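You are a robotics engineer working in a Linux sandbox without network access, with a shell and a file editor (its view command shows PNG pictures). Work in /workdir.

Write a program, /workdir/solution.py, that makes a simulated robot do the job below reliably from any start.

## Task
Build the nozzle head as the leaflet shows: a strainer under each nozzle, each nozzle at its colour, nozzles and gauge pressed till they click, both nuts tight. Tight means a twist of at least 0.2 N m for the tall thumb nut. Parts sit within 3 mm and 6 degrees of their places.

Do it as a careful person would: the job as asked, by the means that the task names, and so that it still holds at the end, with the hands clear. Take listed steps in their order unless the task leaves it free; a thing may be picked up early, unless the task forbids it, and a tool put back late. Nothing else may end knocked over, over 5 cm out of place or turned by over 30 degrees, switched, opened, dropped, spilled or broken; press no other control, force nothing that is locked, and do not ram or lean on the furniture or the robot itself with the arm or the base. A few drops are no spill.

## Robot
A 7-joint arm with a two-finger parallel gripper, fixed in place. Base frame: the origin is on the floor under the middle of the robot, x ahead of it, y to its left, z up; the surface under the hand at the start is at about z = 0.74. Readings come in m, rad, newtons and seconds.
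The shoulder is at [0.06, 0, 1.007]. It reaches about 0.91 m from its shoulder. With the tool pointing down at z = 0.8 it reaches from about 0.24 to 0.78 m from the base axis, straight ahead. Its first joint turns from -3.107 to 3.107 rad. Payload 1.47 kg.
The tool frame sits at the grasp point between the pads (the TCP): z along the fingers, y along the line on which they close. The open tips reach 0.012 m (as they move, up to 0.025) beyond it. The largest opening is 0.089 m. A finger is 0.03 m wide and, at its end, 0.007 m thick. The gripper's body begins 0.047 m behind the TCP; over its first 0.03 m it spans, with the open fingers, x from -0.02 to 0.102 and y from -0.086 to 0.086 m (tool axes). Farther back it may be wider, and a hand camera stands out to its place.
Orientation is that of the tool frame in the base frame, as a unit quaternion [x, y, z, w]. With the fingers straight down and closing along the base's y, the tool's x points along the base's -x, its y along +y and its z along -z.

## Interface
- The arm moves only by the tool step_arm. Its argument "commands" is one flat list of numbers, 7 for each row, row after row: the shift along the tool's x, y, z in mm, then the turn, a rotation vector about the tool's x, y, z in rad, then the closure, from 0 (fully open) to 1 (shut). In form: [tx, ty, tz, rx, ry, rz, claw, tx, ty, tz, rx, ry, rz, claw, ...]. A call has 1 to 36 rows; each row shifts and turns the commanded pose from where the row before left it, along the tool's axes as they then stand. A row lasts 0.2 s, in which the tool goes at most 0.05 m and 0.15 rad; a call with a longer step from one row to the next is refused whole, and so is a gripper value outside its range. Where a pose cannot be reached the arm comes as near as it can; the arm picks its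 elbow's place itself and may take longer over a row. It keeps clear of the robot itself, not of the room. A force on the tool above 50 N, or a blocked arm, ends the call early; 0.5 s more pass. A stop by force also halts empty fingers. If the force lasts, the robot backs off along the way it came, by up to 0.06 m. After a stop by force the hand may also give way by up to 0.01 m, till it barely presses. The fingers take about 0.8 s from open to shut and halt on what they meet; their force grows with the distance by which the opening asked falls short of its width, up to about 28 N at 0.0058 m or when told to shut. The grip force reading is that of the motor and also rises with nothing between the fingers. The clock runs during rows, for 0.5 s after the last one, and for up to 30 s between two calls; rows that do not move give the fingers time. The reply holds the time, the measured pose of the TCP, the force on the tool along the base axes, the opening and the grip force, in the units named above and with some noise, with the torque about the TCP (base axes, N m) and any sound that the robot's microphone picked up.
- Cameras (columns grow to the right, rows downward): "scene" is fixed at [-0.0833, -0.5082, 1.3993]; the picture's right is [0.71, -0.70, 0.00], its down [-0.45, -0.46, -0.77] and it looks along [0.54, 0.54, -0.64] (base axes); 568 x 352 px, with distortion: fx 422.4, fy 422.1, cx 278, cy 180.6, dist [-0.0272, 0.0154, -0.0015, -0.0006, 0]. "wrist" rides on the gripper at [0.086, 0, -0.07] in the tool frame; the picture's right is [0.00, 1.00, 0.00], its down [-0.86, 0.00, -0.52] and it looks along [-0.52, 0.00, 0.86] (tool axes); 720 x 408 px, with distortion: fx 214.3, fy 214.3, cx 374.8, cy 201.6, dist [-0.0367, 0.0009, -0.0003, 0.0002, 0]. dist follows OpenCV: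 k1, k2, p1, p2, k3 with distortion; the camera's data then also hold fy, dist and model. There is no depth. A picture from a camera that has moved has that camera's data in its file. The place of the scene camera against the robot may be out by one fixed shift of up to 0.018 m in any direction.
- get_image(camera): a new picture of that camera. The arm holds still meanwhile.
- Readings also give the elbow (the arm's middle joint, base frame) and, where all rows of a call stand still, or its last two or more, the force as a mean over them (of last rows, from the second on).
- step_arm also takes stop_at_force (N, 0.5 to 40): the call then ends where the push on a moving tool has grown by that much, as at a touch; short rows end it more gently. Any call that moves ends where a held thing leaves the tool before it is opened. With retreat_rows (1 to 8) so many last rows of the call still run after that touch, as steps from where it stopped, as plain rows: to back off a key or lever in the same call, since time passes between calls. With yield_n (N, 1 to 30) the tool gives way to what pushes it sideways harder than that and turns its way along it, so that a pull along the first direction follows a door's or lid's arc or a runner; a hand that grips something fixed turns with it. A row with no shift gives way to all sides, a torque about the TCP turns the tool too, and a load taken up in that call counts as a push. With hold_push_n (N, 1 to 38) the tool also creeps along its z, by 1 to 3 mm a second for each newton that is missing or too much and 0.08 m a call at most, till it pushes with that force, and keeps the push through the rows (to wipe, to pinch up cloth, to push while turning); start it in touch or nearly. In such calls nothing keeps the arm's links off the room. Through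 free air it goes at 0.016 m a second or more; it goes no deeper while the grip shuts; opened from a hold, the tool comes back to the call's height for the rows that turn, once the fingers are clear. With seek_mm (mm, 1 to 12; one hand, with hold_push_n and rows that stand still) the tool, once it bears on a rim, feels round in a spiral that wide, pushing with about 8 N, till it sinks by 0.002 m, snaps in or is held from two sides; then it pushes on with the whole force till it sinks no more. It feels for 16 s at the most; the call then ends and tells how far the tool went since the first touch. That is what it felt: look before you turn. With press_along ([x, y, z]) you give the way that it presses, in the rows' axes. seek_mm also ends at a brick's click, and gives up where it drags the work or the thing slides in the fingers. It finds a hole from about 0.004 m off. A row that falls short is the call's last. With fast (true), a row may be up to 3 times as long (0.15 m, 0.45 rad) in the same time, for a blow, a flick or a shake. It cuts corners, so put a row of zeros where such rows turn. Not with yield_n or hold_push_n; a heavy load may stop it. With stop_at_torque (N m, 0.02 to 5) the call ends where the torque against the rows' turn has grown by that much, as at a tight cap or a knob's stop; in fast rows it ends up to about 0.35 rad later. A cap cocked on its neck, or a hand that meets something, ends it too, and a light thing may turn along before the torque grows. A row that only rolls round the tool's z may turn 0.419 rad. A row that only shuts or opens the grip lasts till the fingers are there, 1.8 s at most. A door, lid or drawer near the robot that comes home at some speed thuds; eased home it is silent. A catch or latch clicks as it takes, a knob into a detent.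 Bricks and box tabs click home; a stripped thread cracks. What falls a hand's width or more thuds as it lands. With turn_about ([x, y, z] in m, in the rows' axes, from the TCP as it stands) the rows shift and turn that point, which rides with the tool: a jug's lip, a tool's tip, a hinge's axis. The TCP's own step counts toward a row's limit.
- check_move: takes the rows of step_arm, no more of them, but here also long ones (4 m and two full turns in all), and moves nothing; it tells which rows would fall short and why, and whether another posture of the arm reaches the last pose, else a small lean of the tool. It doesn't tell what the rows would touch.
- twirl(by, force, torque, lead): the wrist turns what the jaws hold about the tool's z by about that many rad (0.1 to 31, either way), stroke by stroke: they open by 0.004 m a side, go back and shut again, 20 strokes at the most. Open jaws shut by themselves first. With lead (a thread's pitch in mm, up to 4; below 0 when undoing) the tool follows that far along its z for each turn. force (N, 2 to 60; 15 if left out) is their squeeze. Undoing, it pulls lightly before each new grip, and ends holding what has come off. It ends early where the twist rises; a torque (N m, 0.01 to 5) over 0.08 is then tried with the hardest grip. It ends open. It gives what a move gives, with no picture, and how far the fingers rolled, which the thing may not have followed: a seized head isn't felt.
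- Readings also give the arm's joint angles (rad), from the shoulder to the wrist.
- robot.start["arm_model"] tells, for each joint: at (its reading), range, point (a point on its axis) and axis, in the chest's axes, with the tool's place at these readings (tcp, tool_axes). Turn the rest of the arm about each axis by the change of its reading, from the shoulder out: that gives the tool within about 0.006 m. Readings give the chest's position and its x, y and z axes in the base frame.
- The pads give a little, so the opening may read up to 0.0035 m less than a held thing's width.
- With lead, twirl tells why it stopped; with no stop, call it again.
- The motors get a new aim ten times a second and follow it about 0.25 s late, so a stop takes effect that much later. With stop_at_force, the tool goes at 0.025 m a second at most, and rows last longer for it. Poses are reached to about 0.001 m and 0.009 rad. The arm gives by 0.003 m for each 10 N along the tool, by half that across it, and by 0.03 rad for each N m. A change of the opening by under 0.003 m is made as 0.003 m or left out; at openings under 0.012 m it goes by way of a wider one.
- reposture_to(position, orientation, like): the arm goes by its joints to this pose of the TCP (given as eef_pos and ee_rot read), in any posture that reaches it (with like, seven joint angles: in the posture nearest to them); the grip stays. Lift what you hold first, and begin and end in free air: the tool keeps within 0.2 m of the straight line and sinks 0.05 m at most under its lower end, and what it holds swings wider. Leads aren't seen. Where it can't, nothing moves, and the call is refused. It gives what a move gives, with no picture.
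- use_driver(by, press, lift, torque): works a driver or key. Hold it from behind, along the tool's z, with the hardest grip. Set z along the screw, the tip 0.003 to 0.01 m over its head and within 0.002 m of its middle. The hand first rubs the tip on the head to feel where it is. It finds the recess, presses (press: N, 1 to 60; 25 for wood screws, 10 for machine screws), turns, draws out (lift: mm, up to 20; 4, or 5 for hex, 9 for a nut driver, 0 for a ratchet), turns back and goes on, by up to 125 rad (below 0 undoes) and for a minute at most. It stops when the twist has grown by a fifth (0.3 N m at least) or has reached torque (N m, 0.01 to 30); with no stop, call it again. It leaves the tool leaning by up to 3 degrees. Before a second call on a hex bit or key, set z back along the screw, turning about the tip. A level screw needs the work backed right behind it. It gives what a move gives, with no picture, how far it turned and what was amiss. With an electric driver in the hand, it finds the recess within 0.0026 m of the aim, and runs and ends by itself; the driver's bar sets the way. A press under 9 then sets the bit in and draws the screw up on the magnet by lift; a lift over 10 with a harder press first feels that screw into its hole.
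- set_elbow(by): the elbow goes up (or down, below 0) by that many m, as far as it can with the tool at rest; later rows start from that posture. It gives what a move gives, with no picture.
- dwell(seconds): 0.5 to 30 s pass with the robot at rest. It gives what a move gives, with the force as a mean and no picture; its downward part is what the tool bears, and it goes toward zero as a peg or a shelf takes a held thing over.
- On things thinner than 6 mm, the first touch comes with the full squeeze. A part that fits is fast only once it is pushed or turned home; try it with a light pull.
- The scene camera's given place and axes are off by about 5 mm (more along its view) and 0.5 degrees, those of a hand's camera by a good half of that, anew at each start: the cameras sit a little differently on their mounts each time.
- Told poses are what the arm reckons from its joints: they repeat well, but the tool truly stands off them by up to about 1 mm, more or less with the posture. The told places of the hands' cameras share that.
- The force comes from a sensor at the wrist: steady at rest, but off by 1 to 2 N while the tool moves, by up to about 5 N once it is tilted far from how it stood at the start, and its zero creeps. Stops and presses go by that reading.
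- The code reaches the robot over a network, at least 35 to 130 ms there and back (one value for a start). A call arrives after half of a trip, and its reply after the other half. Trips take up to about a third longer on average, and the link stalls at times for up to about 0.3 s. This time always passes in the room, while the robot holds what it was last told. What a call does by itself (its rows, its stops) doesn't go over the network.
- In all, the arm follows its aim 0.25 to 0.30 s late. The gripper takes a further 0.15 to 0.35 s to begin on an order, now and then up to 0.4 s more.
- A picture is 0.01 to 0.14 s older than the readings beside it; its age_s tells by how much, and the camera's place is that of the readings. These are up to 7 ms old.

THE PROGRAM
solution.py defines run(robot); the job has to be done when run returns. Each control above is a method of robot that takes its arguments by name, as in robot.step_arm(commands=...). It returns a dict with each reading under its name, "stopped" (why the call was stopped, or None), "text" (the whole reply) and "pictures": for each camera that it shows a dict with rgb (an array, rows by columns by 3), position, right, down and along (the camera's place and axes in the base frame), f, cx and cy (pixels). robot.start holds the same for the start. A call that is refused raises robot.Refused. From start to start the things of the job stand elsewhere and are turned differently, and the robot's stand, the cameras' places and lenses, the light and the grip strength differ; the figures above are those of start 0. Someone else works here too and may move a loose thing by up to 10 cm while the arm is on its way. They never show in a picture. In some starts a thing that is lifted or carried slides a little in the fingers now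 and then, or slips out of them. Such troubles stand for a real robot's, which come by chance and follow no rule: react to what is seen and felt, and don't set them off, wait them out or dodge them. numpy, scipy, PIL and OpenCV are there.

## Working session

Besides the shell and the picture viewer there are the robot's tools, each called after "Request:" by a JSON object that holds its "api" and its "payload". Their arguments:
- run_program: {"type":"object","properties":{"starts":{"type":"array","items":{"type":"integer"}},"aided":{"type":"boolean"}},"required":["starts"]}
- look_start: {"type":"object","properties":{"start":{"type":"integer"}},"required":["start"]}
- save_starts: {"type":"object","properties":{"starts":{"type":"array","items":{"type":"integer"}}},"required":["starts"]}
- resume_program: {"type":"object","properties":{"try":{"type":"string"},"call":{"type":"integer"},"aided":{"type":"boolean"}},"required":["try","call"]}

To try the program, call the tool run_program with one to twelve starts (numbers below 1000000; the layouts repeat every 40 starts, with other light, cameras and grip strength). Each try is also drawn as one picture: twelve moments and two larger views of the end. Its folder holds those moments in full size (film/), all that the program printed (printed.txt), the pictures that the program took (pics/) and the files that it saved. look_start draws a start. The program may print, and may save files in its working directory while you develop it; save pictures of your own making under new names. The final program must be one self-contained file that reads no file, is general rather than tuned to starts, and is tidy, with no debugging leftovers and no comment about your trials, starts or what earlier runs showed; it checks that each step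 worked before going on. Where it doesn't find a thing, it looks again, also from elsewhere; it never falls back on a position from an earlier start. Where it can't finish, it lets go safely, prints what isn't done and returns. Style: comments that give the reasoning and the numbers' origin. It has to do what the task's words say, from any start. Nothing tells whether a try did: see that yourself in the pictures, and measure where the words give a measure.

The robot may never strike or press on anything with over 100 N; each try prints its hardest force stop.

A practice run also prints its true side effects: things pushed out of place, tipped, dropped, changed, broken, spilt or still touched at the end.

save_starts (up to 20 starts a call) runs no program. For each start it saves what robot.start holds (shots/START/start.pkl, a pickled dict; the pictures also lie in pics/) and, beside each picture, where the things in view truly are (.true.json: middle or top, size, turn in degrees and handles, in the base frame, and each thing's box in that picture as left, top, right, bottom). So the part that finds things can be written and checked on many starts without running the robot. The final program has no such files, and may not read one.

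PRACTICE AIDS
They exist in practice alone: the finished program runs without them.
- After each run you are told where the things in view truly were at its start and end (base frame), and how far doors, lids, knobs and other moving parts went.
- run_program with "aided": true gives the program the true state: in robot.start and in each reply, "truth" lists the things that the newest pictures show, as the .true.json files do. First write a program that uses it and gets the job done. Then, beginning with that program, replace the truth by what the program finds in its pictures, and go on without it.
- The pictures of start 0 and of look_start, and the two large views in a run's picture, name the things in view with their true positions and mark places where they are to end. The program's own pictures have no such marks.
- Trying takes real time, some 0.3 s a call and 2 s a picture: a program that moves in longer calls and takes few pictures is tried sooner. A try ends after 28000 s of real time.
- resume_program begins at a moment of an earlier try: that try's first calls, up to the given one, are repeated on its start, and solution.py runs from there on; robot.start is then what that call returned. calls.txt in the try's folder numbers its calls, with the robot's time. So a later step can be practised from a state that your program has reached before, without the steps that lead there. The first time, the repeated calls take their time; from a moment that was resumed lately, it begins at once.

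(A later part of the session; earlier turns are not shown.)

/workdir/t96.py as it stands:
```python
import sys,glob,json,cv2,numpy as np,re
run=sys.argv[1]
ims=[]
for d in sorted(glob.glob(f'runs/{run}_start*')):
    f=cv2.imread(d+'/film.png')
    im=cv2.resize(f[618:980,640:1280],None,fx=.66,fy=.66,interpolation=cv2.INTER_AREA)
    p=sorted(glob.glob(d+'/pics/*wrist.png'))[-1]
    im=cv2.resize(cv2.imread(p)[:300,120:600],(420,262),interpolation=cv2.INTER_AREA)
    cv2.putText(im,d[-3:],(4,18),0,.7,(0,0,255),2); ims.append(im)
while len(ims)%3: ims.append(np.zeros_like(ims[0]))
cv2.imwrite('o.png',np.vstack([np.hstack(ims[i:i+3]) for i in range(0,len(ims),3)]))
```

Request:
{"api": "run_program", "payload": {"starts": [184,185,186,187,188,189,190,191,192,193,194,195], "aided": false}}

```text
start 184: the program ran to its end; ended at 1183 s after 537 calls; force stops 0; side effects: none; picture: runs/034_start184/film.png
truly, at the start (base frame, m): manifold bar middle [0.176, 0.43, 0.776], turned 131.0 degrees; thimble strainer middle [0.26, 0.703, 0.753], turned 116.0 degrees; thimble strainer middle [0.31, 0.791, 0.753], turned 111.0 degrees; thimble strainer middle [0.241, 0.573, 0.753], turned 9.0 degrees; thimble strainer middle [0.267, 0.631, 0.761], turned -45.0 degrees; keeper plate middle [0.633, 0.279, 0.756], turned -45.0 degrees; green nozzle middle [0.164, 0.605, 0.751], turned 124.0 degrees; red nozzle middle [0.116, 0.75, 0.751], turned -131.0 degrees; blue nozzle middle [0.324, 0.485, 0.751], turned 126.0 degrees; yellow nozzle middle [0.093, 0.644, 0.751], turned 108.0 degrees; tall thumb nut middle [0.461, 0.418, 0.753], turned 84.0 degrees; tall thumb nut middle [0.44, 0.259, 0.753], turned -12.0 degrees; test gauge middle [0.623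, 0.189, 0.76], turned -103.0 degrees; strainer block middle [0.223, 0.675, 0.748], turned -45.0 degrees; leaflet middle [0.558, 0.62, 0.873], turned -57.0 degrees
truly, at the end (base frame, m): manifold bar middle [0.176, 0.429, 0.776], turned 131.0 degrees; keeper plate middle [0.187, 0.417, 0.792], turned -49.0 degrees; green nozzle middle [0.223, 0.376, 0.803], turned 45.0 degrees; red nozzle middle [0.199, 0.403, 0.803], turned 33.0 degrees; blue nozzle middle [0.175, 0.43, 0.803], turned 76.0 degrees; yellow nozzle middle [0.152, 0.458, 0.803], turned 18.0 degrees; tall thumb nut middle [0.249, 0.346, 0.809], turned 154.0 degrees; tall thumb nut middle [0.126, 0.488, 0.809], turned -37.0 degrees; test gauge middle [0.092, 0.527, 0.806], turned -4.0 degrees; strainer block middle [0.223, 0.675, 0.748], turned -45.0 degrees
The nozzle head is built.

start 185: the program ran to its end; ended at 1178 s after 550 calls; force stops 0; side effects: none; picture: runs/034_start185/film.png
truly, at the start (base frame, m): manifold bar middle [0.527, 0.092, 0.776], turned 73.0 degrees; thimble strainer middle [0.602, 0.408, 0.753], turned 74.0 degrees; thimble strainer middle [0.491, 0.35, 0.753], turned -40.0 degrees; thimble strainer middle [0.467, 0.397, 0.753], turned 13.0 degrees; thimble strainer middle [0.479, 0.313, 0.753], turned 34.0 degrees; keeper plate middle [0.539, -0.203, 0.756], turned -71.0 degrees; green nozzle middle [0.418, 0.301, 0.751], turned 2.0 degrees; red nozzle middle [0.52, 0.495, 0.751], turned -82.0 degrees; blue nozzle middle [0.392, 0.206, 0.751], turned 5.0 degrees; yellow nozzle middle [0.358, 0.318, 0.751], turned 0.0 degrees; tall thumb nut middle [0.298, -0.057, 0.753], turned -37.0 degrees; tall thumb nut middle [0.309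, -0.225, 0.753], turned -88.0 degrees; test gauge middle [0.305, -0.281, 0.76], turned -16.0 degrees; gauge block middle [0.415, -0.26, 0.751], turned -90.0 degrees; keeper plate rest middle [0.539, -0.203, 0.746], turned -71.0 degrees
truly, at the end (base frame, m): manifold bar middle [0.527, 0.093, 0.776], turned 73.0 degrees; keeper plate middle [0.522, 0.076, 0.792], turned -108.0 degrees; green nozzle middle [0.505, 0.025, 0.803], turned 59.0 degrees; red nozzle middle [0.516, 0.059, 0.803], turned 76.0 degrees; blue nozzle middle [0.527, 0.093, 0.803], turned -2.0 degrees; yellow nozzle middle [0.538, 0.128, 0.803], turned 38.0 degrees; tall thumb nut middle [0.493, -0.013, 0.809], turned -44.0 degrees; tall thumb nut middle [0.55, 0.166, 0.809], turned -124.0 degrees; test gauge middle [0.565, 0.216, 0.806], turned 26.0 degrees; strainer block middle [0.535, 0.37, 0.748], turned -90.0 degrees; leaflet middle [0.767, 0.101, 0.873], turned -80.0 degrees
The nozzle head is built.

start 186: the program ran to its end; ended at 1245 s after 559 calls; force stops 0; side effects: none; picture: runs/034_start186/film.png
truly, at the start (base frame, m): manifold bar middle [0.408, 0.159, 0.776], turned 28.0 degrees; thimble strainer middle [0.43, 0.563, 0.753], turned 17.0 degrees; thimble strainer middle [0.387, 0.389, 0.753], turned 153.0 degrees; thimble strainer middle [0.374, 0.431, 0.753], turned 156.0 degrees; thimble strainer middle [0.546, 0.415, 0.753], turned 161.0 degrees; keeper plate middle [0.469, -0.089, 0.756], turned -68.0 degrees; green nozzle middle [0.255, 0.322, 0.751], turned -146.0 degrees; red nozzle middle [0.422, 0.62, 0.751], turned -55.0 degrees; blue nozzle middle [0.344, 0.309, 0.751], turned 105.0 degrees; yellow nozzle middle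 [0.298, 0.48, 0.751], turned -17.0 degrees; tall thumb nut middle [0.373, 0.012, 0.753], turned 173.0 degrees; tall thumb nut middle [0.266, -0.075, 0.753], turned -103.0 degrees; test gauge middle [0.275, -0.196, 0.754], turned 161.0 degrees; strainer block middle [0.485, 0.47, 0.748], turned -90.0 degrees; leaflet middle [0.681, 0.177, 0.873], turned -92.0 degrees
truly, at the end (base frame, m): manifold bar middle [0.408, 0.16, 0.776], turned 28.0 degrees; keeper plate middle [0.394, 0.152, 0.792], turned 28.0 degrees; green nozzle middle [0.346, 0.126, 0.803], turned 127.0 degrees; red nozzle middle [0.377, 0.143, 0.803], turned -88.0 degrees; blue nozzle middle [0.409, 0.16, 0.803], turned -61.0 degrees; yellow nozzle middle [0.441, 0.177, 0.803], turned -175.0 degrees; tall thumb nut middle [0.476, 0.196, 0.809], turned 137.0 degrees; tall thumb nut middle [0.31, 0.107, 0.809], turned -2.0 degrees; test gauge middle [0.522, 0.221, 0.806], turned 137.0 degrees; leaflet middle [0.681, 0.177, 0.873], turned -92.0 degrees; keeper plate rest middle [0.469, -0.089, 0.746], turned -68.0 degrees; strainer block middle [0.485, 0.47, 0.748], turned -90.0 degrees; gauge block middle [0.293, -0.148, 0.751], turned -97.0 degrees
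The nozzle head is built.

start 187: the program ran to its end; ended at 1304 s after 562 calls; force stops 0; side effects: none; picture: runs/034_start187/film.png
truly, at the start (base frame, m): manifold bar middle [0.445, 0.43, 0.776], turned -62.0 degrees; thimble strainer middle [0.208, 0.77, 0.753], turned -155.0 degrees; thimble strainer middle [0.314, 0.737, 0.753], turned 54.0 degrees; thimble strainer middle [0.364, 0.598, 0.753], turned -163.0 degrees; thimble strainer middle [0.206, 0.516, 0.753], turned 35.0 degrees; keeper plate middle [0.694, 0.213, 0.756], turned -34.0 degrees; green nozzle middle [0.147, 0.483, 0.751], turned 161.0 degrees; red nozzle middle [0.194, 0.613, 0.751], turned 41.0 degrees; blue nozzle middle [0.231, 0.365, 0.751], turned -37.0 degrees; yellow nozzle middle [0.126, 0.415, 0.751], turned -25.0 degrees; tall thumb nut middle [0.397, 0.31, 0.753], turned -56.0 degrees; tall thumb nut middle [0.643, 0.153, 0.753], turned -77.0 degrees; test gauge middle [0.443, 0.196, 0.76], turned -155.0 degrees; strainer block middle [0.258, 0.64, 0.748], turned -45.0 degrees
truly, at the end (base frame, m): manifold bar middle [0.446, 0.43, 0.776], turned -63.0 degrees; keeper plate middle [0.438, 0.446, 0.792], turned -63.0 degrees; green nozzle middle [0.413, 0.494, 0.803], turned -51.0 degrees; red nozzle middle [0.43, 0.462, 0.803], turned -156.0 degrees; blue nozzle middle [0.446, 0.43, 0.803], turned -137.0 degrees; yellow nozzle middle [0.463, 0.398, 0.803], turned 172.0 degrees; tall thumb nut middle [0.395, 0.529, 0.809], turned -64.0 degrees; tall thumb nut middle [0.481, 0.362, 0.809], turned -68.0 degrees; test gauge middle [0.505, 0.316, 0.806], turned -134.0 degrees; gauge block middle [0.466, 0.131, 0.751], turned -64.0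 degrees; keeper plate rest middle [0.694, 0.213, 0.746], turned -34.0 degrees
The nozzle head is built.

start 188: the program ran to its end; ended at 1256 s after 574 calls; force stops 0; side effects: none; picture: runs/034_start188/film.png
truly, at the start (base frame, m): manifold bar middle [0.245, 0.454, 0.776], turned 27.0 degrees; thimble strainer middle [0.021, 0.71, 0.753], turned -92.0 degrees; thimble strainer middle [0.099, 0.615, 0.753], turned 15.0 degrees; thimble strainer middle [0.256, 0.712, 0.753], turned -47.0 degrees; thimble strainer middle [0.19, 0.692, 0.753], turned 58.0 degrees; keeper plate middle [0.507, 0.393, 0.756], turned -57.0 degrees; green nozzle middle [0.152, 0.573, 0.751], turned -111.0 degrees; red nozzle middle [-0.02, 0.763, 0.751], turned -154.0 degrees; blue nozzle middle [0.072, 0.559, 0.751], turned -163.0 degrees; yellow nozzle middle [0.029, 0.645, 0.751], turned -70.0 degrees; tall thumb nut middle [0.317, 0.342, 0.753], turned 179.0 degrees; tall thumb nut middle [0.306, 0.265, 0.753], turned -116.0 degrees; test gauge middle [0.344, 0.143, 0.76], turned -42.0 degrees; strainer block middle [0.117, 0.711, 0.748], turned -45.0 degrees
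truly, at the end (base frame, m): manifold bar middle [0.244, 0.454, 0.776], turned 27.0 degrees; keeper plate middle [0.229, 0.447, 0.792], turned 27.0 degrees; green nozzle middle [0.181, 0.422, 0.803], turned -38.0 degrees; red nozzle middle [0.213, 0.438, 0.803], turned 168.0 degrees; blue nozzle middle [0.245, 0.454, 0.803], turned 72.0 degrees; yellow nozzle middle [0.277, 0.47, 0.803], turned 64.0 degrees; tall thumb nut middle [0.313, 0.488, 0.809], turned -172.0 degrees; tall thumb nut middle [0.145, 0.404, 0.809], turned -46.0 degrees; test gauge middle [0.36, 0.511, 0.806], turned 173.0 degrees; gauge block middle [0.392, 0.191, 0.751], turned -37.0 degrees; keeper plate rest middle [0.507, 0.393, 0.746], turned -57.0 degrees; leaflet middle [0.481, 0.666, 0.873], turned -47.0 degrees
The nozzle head is built.

start 189: the program ran to its end; ended at 1184 s after 531 calls; force stops 0; side effects: none; picture: runs/034_start189/film.png
truly, at the start (base frame, m): manifold bar middle [0.394, 0.337, 0.776], turned -176.0 degrees; thimble strainer middle [0.074, 0.534, 0.753], turned 74.0 degrees; thimble strainer middle [0.383, 0.704, 0.753], turned -17.0 degrees; thimble strainer middle [0.27, 0.669, 0.753], turned -29.0 degrees; thimble strainer middle [0.359, 0.64, 0.753], turned -153.0 degrees; keeper plate middle [0.612, 0.204, 0.756], turned -50.0 degrees; green nozzle middle [0.264, 0.451, 0.751], turned -54.0 degrees; red nozzle middle [0.002, 0.546, 0.751], turned 86.0 degrees; blue nozzle middle [0.214, 0.424, 0.751], turned 86.0 degrees; yellow nozzle middle [0.123, 0.587, 0.751], turned 151.0 degrees; tall thumb nut middle [0.556, 0.166, 0.753], turned 41.0 degrees; tall thumb nut middle [0.422, 0.082, 0.753], turned -97.0 degrees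; test gauge middle [0.622, -0.003, 0.76], turned -57.0 degrees; strainer block middle [0.223, 0.605, 0.748], turned -45.0 degrees
truly, at the end (base frame, m): manifold bar middle [0.394, 0.337, 0.776], turned -177.0 degrees; keeper plate middle [0.412, 0.338, 0.792], turned 4.0 degrees; green nozzle middle [0.465, 0.341, 0.803], turned -86.0 degrees; red nozzle middle [0.43, 0.339, 0.803], turned 153.0 degrees; blue nozzle middle [0.393, 0.337, 0.803], turned -79.0 degrees; yellow nozzle middle [0.357, 0.334, 0.803], turned -102.0 degrees; tall thumb nut middle [0.318, 0.332, 0.809], turned 29.0 degrees; tall thumb nut middle [0.505, 0.343, 0.809], turned -158.0 degrees; test gauge middle [0.266, 0.329, 0.806], turned 21.0 degrees; strainer block middle [0.223, 0.605, 0.748], turned -45.0 degrees; leaflet middle [0.627, 0.469, 0.873], turned -45.0 degrees; keeper plate rest middle [0.612, 0.204, 0.746], turned -50.0 degrees
The nozzle head is built.

start 190: the program ran to its end; ended at 1359 s after 593 calls; force stops 0; side effects: none; picture: runs/034_start190/film.png
truly, at the start (base frame, m): manifold bar middle [0.283, 0.492, 0.776], turned -54.0 degrees; thimble strainer middle [0.07, 0.583, 0.753], turned -14.0 degrees; thimble strainer middle [0.223, 0.774, 0.753], turned -102.0 degrees; thimble strainer middle [0.117, 0.524, 0.753], turned 57.0 degrees; thimble strainer middle [0.149, 0.606, 0.753], turned 167.0 degrees; keeper plate middle [0.526, 0.323, 0.756], turned -46.0 degrees; green nozzle middle [0.029, 0.547, 0.751], turned -18.0 degrees; red nozzle middle [-0.016, 0.695, 0.751], turned 139.0 degrees; blue nozzle middle [0.082, 0.4, 0.751], turned -149.0 degrees; yellow nozzle middle [0.022, 0.466, 0.751], turned 23.0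 degrees; tall thumb nut middle [0.392, 0.28, 0.753], turned 90.0 degrees; tall thumb nut middle [0.339, 0.22, 0.753], turned 164.0 degrees; test gauge middle [0.395, 0.171, 0.76], turned 17.0 degrees; gauge block middle [0.477, 0.18, 0.751], turned -45.0 degrees; keeper plate rest middle [0.526, 0.323, 0.746], turned -46.0 degrees; leaflet middle [0.472, 0.602, 0.873], turned -40.0 degrees
truly, at the end (base frame, m): manifold bar middle [0.284, 0.492, 0.776], turned -54.0 degrees; keeper plate middle [0.274, 0.506, 0.792], turned -54.0 degrees; green nozzle middle [0.242, 0.549, 0.803], turned -127.0 degrees; red nozzle middle [0.263, 0.52, 0.803], turned -58.0 degrees; blue nozzle middle [0.284, 0.491, 0.803], turned 15.0 degrees; yellow nozzle middle [0.305, 0.462, 0.803], turned -132.0 degrees; tall thumb nut middle [0.219, 0.582, 0.809], turned 107.0 degrees; tall thumb nut middle [0.328, 0.429, 0.809], turned 151.0 degrees; test gauge middle [0.359, 0.387, 0.806], turned 26.0 degrees; gauge block middle [0.477, 0.18, 0.751], turned -45.0 degrees; keeper plate rest middle [0.527, 0.323, 0.746], turned -46.0 degrees; leaflet middle [0.472, 0.602, 0.873], turned -40.0 degrees
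Trying again: the blue nozzle has slipped.
The nozzle head is built.

start 191: the program ran to its end; ended at 1562 s after 768 calls; force stops 0; side effects: none; picture: runs/034_start191/film.png
truly, at the start (base frame, m): manifold bar middle [0.444, 0.091, 0.776], turned -75.0 degrees; thimble strainer middle [0.506, 0.499, 0.753], turned -110.0 degrees; thimble strainer middle [0.485, 0.391, 0.761], turned -90.0 degrees; thimble strainer middle [0.541, 0.356, 0.753], turned -102.0 degrees; thimble strainer middle [0.321, 0.235, 0.753], turned 46.0 degrees; keeper plate middle [0.482, -0.216, 0.756], turned -111.0 degrees; green nozzle middle [0.303, 0.283, 0.751], turned -131.0 degrees; red nozzle middle [0.306, 0.373, 0.751], turned -130.0 degrees; blue nozzle middle [0.289, 0.155, 0.751], turned 157.0 degrees; yellow nozzle middle [0.379, 0.401, 0.751], turned 88.0 degrees; tall thumb nut middle [0.285, -0.077, 0.753], turned 68.0 degrees; tall thumb nut middle [0.385, -0.095, 0.753], turned 65.0 degrees; test gauge middle [0.356, -0.198, 0.76], turned -145.0 degrees; gauge block middle [0.365, -0.26, 0.751], turned -90.0 degrees; keeper plate rest middle [0.482, -0.216, 0.746], turned -111.0 degrees; leaflet middle [0.679, 0.088, 0.873], turned -82.0 degrees
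truly, at the end (base frame, m): manifold bar middle [0.448, 0.086, 0.776], turned -78.0 degrees; keeper plate middle [0.445, 0.102, 0.792], turned -78.0 degrees; green nozzle middle [0.434, 0.156, 0.803], turned 67.0 degrees; red nozzle middle [0.441, 0.121, 0.803], turned -141.0 degrees; blue nozzle middle [0.448, 0.085, 0.803], turned -61.0 degrees; yellow nozzle middle [0.455, 0.05, 0.803], turned 13.0 degrees; tall thumb nut middle [0.463, 0.011, 0.809], turned 12.0 degrees; tall thumb nut middle [0.426, 0.195, 0.809], turned 27.0 degrees; test gauge middle [0.474, -0.04, 0.806], turned -134.0 degrees; keeper plate rest middle [0.482, -0.216, 0.746], turned -112.0 degrees; leaflet middle [0.679, 0.088, 0.873], turned -82.0 degrees; gauge block middle [0.365, -0.26, 0.751], turned -90.0 degrees
Trying again: the blue nozzle has slipped.
Trying again: the thumb nut has slipped.
The nozzle head is built.

start 192: the program ran to its end; ended at 1225 s after 536 calls; force stops 0; side effects: none; picture: runs/034_start192/film.png
truly, at the start (base frame, m): manifold bar middle [0.276, 0.38, 0.776], turned 146.0 degrees; thimble strainer middle [0.314, 0.806, 0.753], turned 164.0 degrees; thimble strainer middle [0.311, 0.688, 0.753], turned -150.0 degrees; thimble strainer middle [0.224, 0.582, 0.753], turned -163.0 degrees; keeper plate middle [0.524, 0.349, 0.756], turned -36.0 degrees; red nozzle middle [0.035, 0.547, 0.751], turned -39.0 degrees; blue nozzle middle [0.084, 0.42, 0.751], turned 163.0 degrees; yellow nozzle middle [0.165, 0.559, 0.761], turned -78.0 degrees; tall thumb nut middle [0.353, 0.168, 0.753], turned 89.0 degrees; tall thumb nut middle [0.459, 0.214, 0.753], turned -46.0 degrees; test gauge middle [0.674, 0.255, 0.76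], turned 160.0 degrees; gauge block middle [0.513, 0.145, 0.751], turned -45.0 degrees; keeper plate rest middle [0.524, 0.349, 0.746], turned -36.0 degrees; leaflet middle [0.539, 0.557, 0.873], turned -45.0 degrees
truly, at the end (base frame, m): manifold bar middle [0.275, 0.38, 0.776], turned 146.0 degrees; keeper plate middle [0.289, 0.371, 0.792], turned -34.0 degrees; green nozzle middle [0.334, 0.34, 0.803], turned 70.0 degrees; red nozzle middle [0.304, 0.36, 0.803], turned 85.0 degrees; blue nozzle middle [0.274, 0.38, 0.803], turned 28.0 degrees; yellow nozzle middle [0.245, 0.4, 0.803], turned -38.0 degrees; tall thumb nut middle [0.367, 0.317, 0.809], turned 40.0 degrees; tall thumb nut middle [0.212, 0.423, 0.809], turned 8.0 degrees; test gauge middle [0.169, 0.452, 0.806], turned -100.0 degrees; strainer block middle [0.152, 0.675, 0.748], turned -45.0 degrees
The nozzle head is built.

start 193: the program ran to its end; ended at 1257 s after 545 calls; force stops 0; side effects: none; picture: runs/034_start193/film.png
truly, at the start (base frame, m): manifold bar middle [0.445, 0.079, 0.776], turned 178.0 degrees; thimble strainer middle [0.38, 0.395, 0.753], turned -161.0 degrees; thimble strainer middle [0.724, 0.385, 0.753], turned 170.0 degrees; thimble strainer middle [0.664, 0.338, 0.753], turned 142.0 degrees; thimble strainer middle [0.488, 0.151, 0.753], turned 136.0 degrees; keeper plate middle [0.597, -0.093, 0.756], turned -98.0 degrees; green nozzle middle [0.552, 0.176, 0.751], turned 24.0 degrees; red nozzle middle [0.428, 0.512, 0.751], turned 41.0 degrees; blue nozzle middle [0.397, 0.183, 0.751], turned -14.0 degrees; yellow nozzle middle [0.328, 0.266, 0.751], turned -60.0 degrees; tall thumb nut middle [0.422, 0.002, 0.753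], turned 2.0 degrees; tall thumb nut middle [0.345, -0.068, 0.753], turned 73.0 degrees; test gauge middle [0.326, -0.159, 0.76], turned -78.0 degrees; strainer block middle [0.535, 0.37, 0.748], turned -90.0 degrees
truly, at the end (base frame, m): manifold bar middle [0.444, 0.078, 0.776], turned 178.0 degrees; keeper plate middle [0.462, 0.077, 0.792], turned -3.0 degrees; green nozzle middle [0.515, 0.075, 0.803], turned 53.0 degrees; red nozzle middle [0.48, 0.077, 0.803], turned -123.0 degrees; blue nozzle middle [0.444, 0.078, 0.803], turned 102.0 degrees; yellow nozzle middle [0.408, 0.079, 0.803], turned 99.0 degrees; tall thumb nut middle [0.555, 0.074, 0.809], turned 11.0 degrees; tall thumb nut middle [0.368, 0.081, 0.809], turned 95.0 degrees; test gauge middle [0.316, 0.083, 0.806], turned -21.0 degrees; strainer block middle [0.535, 0.37, 0.748], turned -90.0 degrees; keeper plate rest middle [0.597, -0.093, 0.746], turned -98.0 degrees; leaflet middle [0.776, 0.084, 0.873], turned -82.0 degrees
The nozzle head is built.

start 194: the program ran to its end; ended at 1279 s after 569 calls; force stops 0; side effects: none; picture: runs/034_start194/film.png
truly, at the start (base frame, m): manifold bar middle [0.399, 0.243, 0.776], turned -70.0 degrees; thimble strainer middle [0.121, 0.701, 0.753], turned -94.0 degrees; thimble strainer middle [0.329, 0.739, 0.753], turned 139.0 degrees; thimble strainer middle [0.291, 0.616, 0.761], turned -32.0 degrees; thimble strainer middle [0.327, 0.594, 0.761], turned -32.0 degrees; keeper plate middle [0.665, 0.26, 0.756], turned -49.0 degrees; green nozzle middle [0.4, 0.573, 0.751], turned 129.0 degrees; red nozzle middle [0.048, 0.614, 0.751], turned 137.0 degrees; blue nozzle middle [0.258, 0.52, 0.751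], turned 178.0 degrees; yellow nozzle middle [0.203, 0.43, 0.751], turned 177.0 degrees; tall thumb nut middle [0.569, 0.262, 0.753], turned 38.0 degrees; tall thumb nut middle [0.642, 0.181, 0.753], turned -81.0 degrees; test gauge middle [0.599, -0.023, 0.76], turned 17.0 degrees; gauge block middle [0.619, 0.109, 0.751], turned -45.0 degrees
truly, at the end (base frame, m): manifold bar middle [0.391, 0.243, 0.776], turned -73.0 degrees; keeper plate middle [0.386, 0.259, 0.792], turned -73.0 degrees; green nozzle middle [0.371, 0.311, 0.803], turned -15.0 degrees; red nozzle middle [0.381, 0.276, 0.803], turned 165.0 degrees; blue nozzle middle [0.391, 0.242, 0.803], turned 60.0 degrees; yellow nozzle middle [0.402, 0.208, 0.803], turned -14.0 degrees; tall thumb nut middle [0.413, 0.169, 0.809], turned 54.0 degrees; tall thumb nut middle [0.359, 0.349, 0.809], turned -110.0 degrees; test gauge middle [0.429, 0.119, 0.806], turned 122.0 degrees; gauge block middle [0.619, 0.109, 0.751], turned -45.0 degrees; keeper plate rest middle [0.665, 0.26, 0.746], turned -49.0 degrees
Trying again: the gauge is no longer where it was.
The nozzle head is built.

start 195: the program ran to its end; ended at 1183 s after 532 calls; force stops 0; side effects: none; picture: runs/034_start195/film.png
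truly, at the start (base frame, m): manifold bar middle [0.372, 0.043, 0.776], turned 178.0 degrees; thimble strainer middle [0.355, 0.603, 0.753], turned -28.0 degrees; thimble strainer middle [0.649, 0.423, 0.753], turned -116.0 degrees; thimble strainer middle [0.558, 0.44, 0.753], turned 112.0 degrees; thimble strainer middle [0.405, 0.341, 0.753], turned -137.0 degrees; keeper plate middle [0.477, -0.197, 0.756], turned -86.0 degrees; green nozzle middle [0.431, 0.277, 0.751], turned -67.0 degrees; red nozzle middle [0.365, 0.451, 0.751], turned -76.0 degrees; blue nozzle middle [0.286, 0.175, 0.751], turned -162.0 degrees; yellow nozzle middle [0.302, 0.333, 0.751], turned 134.0 degrees; tall thumb nut middle [0.333, -0.044, 0.753], turned -51.0 degrees; tall thumb nut middle [0.405, -0.044, 0.753], turned -112.0 degrees; test gauge middle [0.265, -0.168, 0.76], turned -42.0 degrees; strainer block middle [0.485, 0.42, 0.748], turned -90.0 degrees; leaflet middle [0.647, 0.148, 0.873], turned -92.0 degrees
truly, at the end (base frame, m): manifold bar middle [0.372, 0.043, 0.776], turned 178.0 degrees; keeper plate middle [0.388, 0.043, 0.792], turned -2.0 degrees; green nozzle middle [0.443, 0.041, 0.803], turned 105.0 degrees; red nozzle middle [0.407, 0.042, 0.803], turned 96.0 degrees; blue nozzle middle [0.371, 0.043, 0.803], turned 61.0 degrees; yellow nozzle middle [0.335, 0.045, 0.803], turned -125.0 degrees; tall thumb nut middle [0.483, 0.04, 0.809], turned -24.0 degrees; tall thumb nut middle [0.295, 0.046, 0.809], turned -102.0 degrees; test gauge middle [0.243, 0.048, 0.806], turned 17.0 degrees; leaflet middle [0.647, 0.148, 0.873], turned -92.0 degrees; keeper plate rest middle [0.477, -0.197, 0.746], turned -86.0 degrees; strainer block middle [0.485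, 0.42, 0.748], turned -90.0 degrees; gauge block middle [0.365, -0.21, 0.751], turned -90.0 degrees
The nozzle head is built.
```

```bash
cd /workdir; cat > t110.py <<'E'
import sys,glob,json,cv2,numpy as np,re
ims=[]
for d in sorted(glob.glob(f'runs/{sys.argv[1]}_start*')):
    f=cv2.imread(sorted(glob.glob(d+'/film/*.png'))[-1]); h,w=f.shape[:2]
    im=cv2.resize(f,(568,int(568*h/w)),interpolation=cv2.INTER_AREA)
    cv2.putText(im,d[-3:],(4,20),0,.8,(0,0,255),2); ims.append(im)
cv2.imwrite('o.png',np.vstack([np.hstack(ims[i:i+3]) for i in range(0,len(ims),3)]))
E
python t110.py 034; cp o.png o2.png; python t96.py 034; cmp solution.py solution_v8.py && echo same
```

```text
same
```

View /workdir/o2.png

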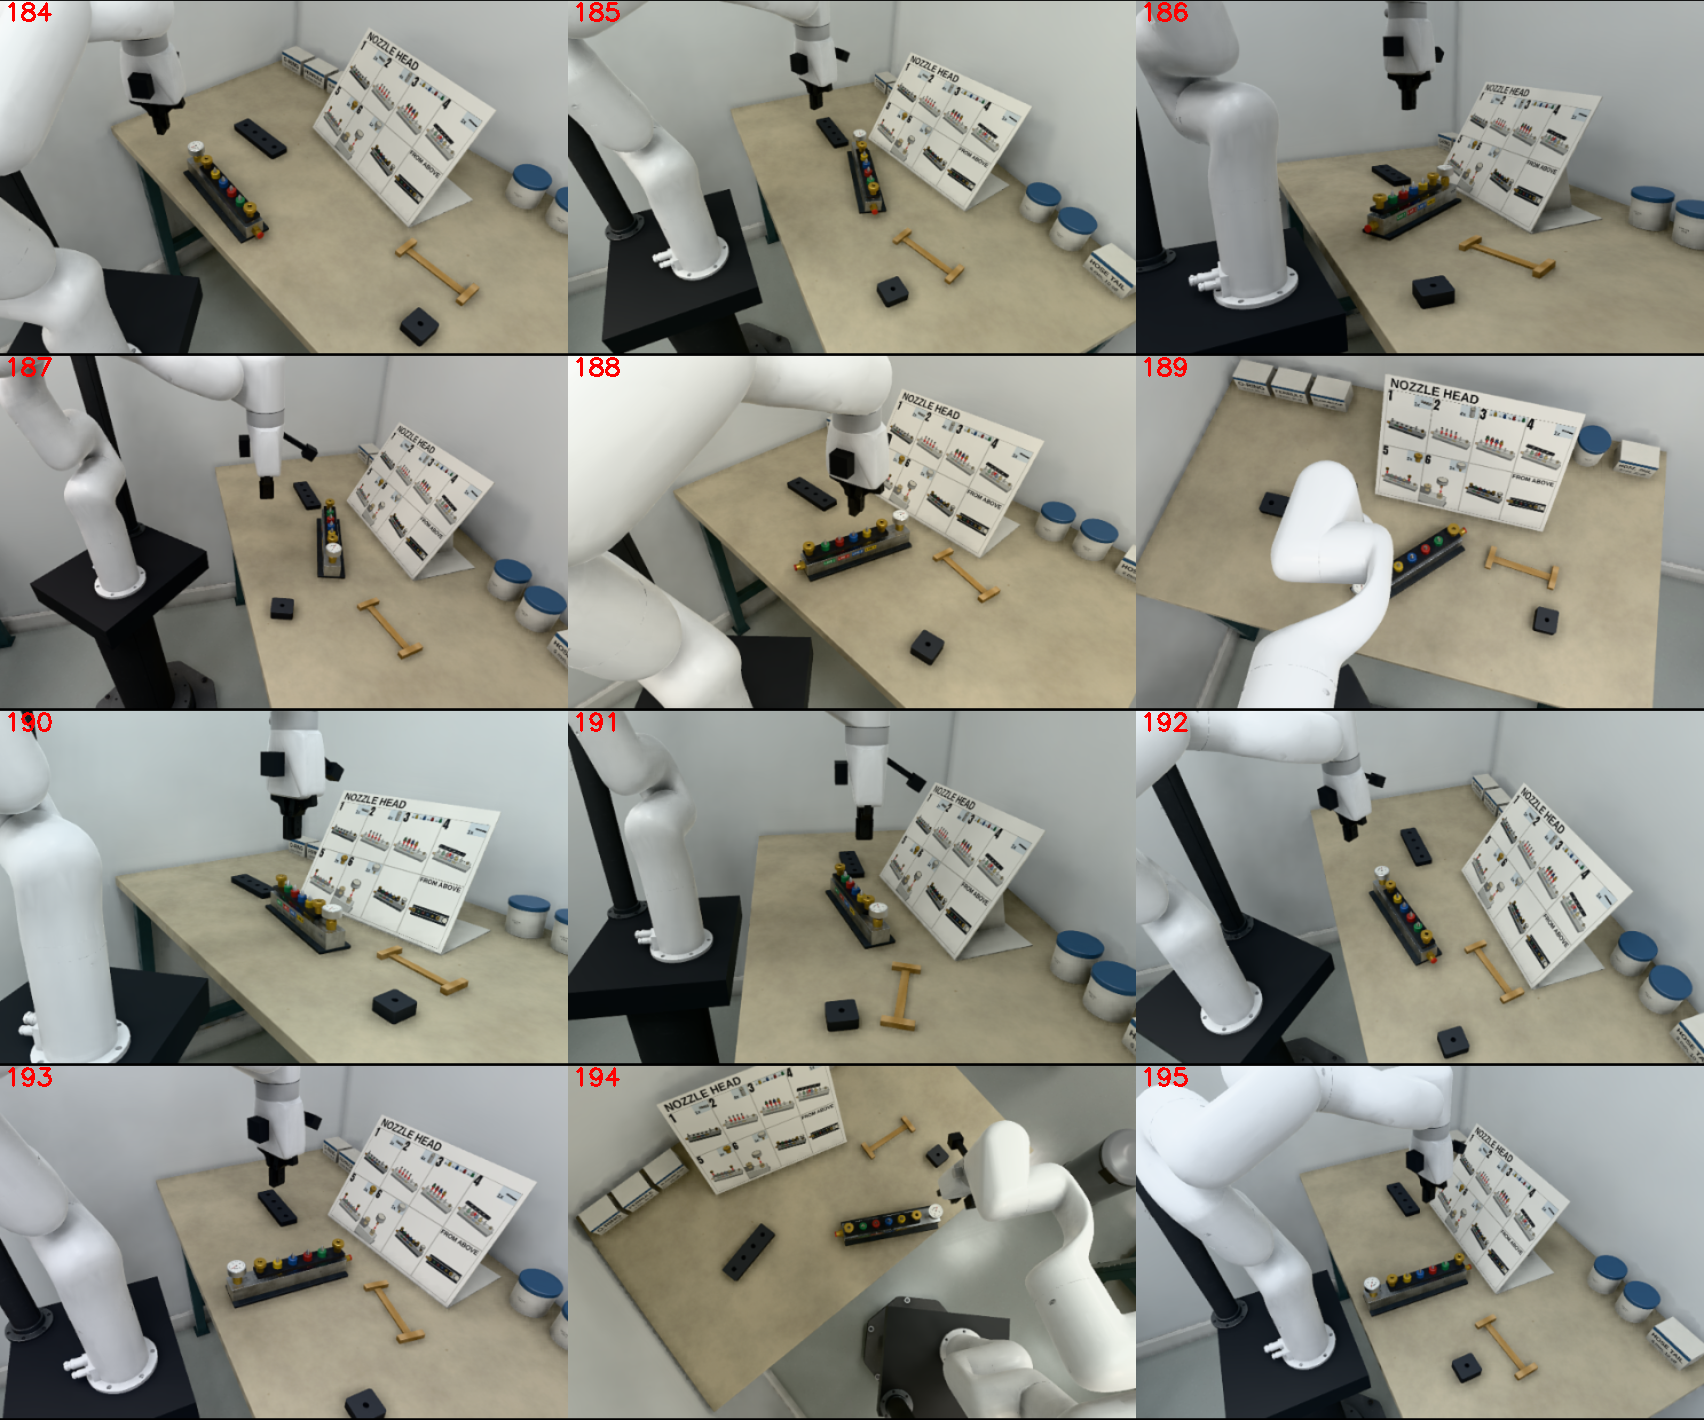

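View /workdir/o.png

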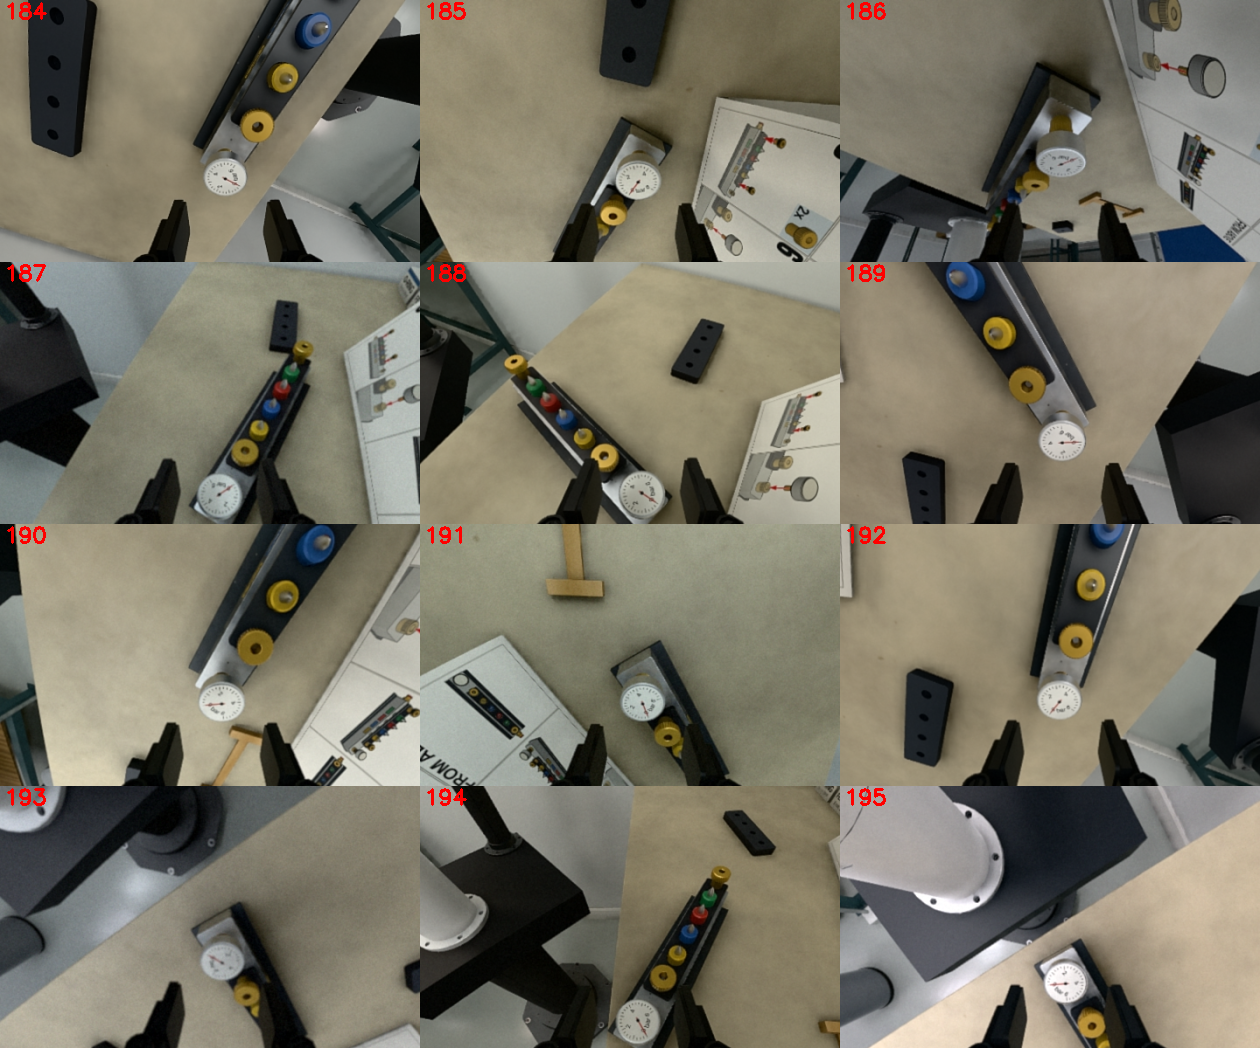

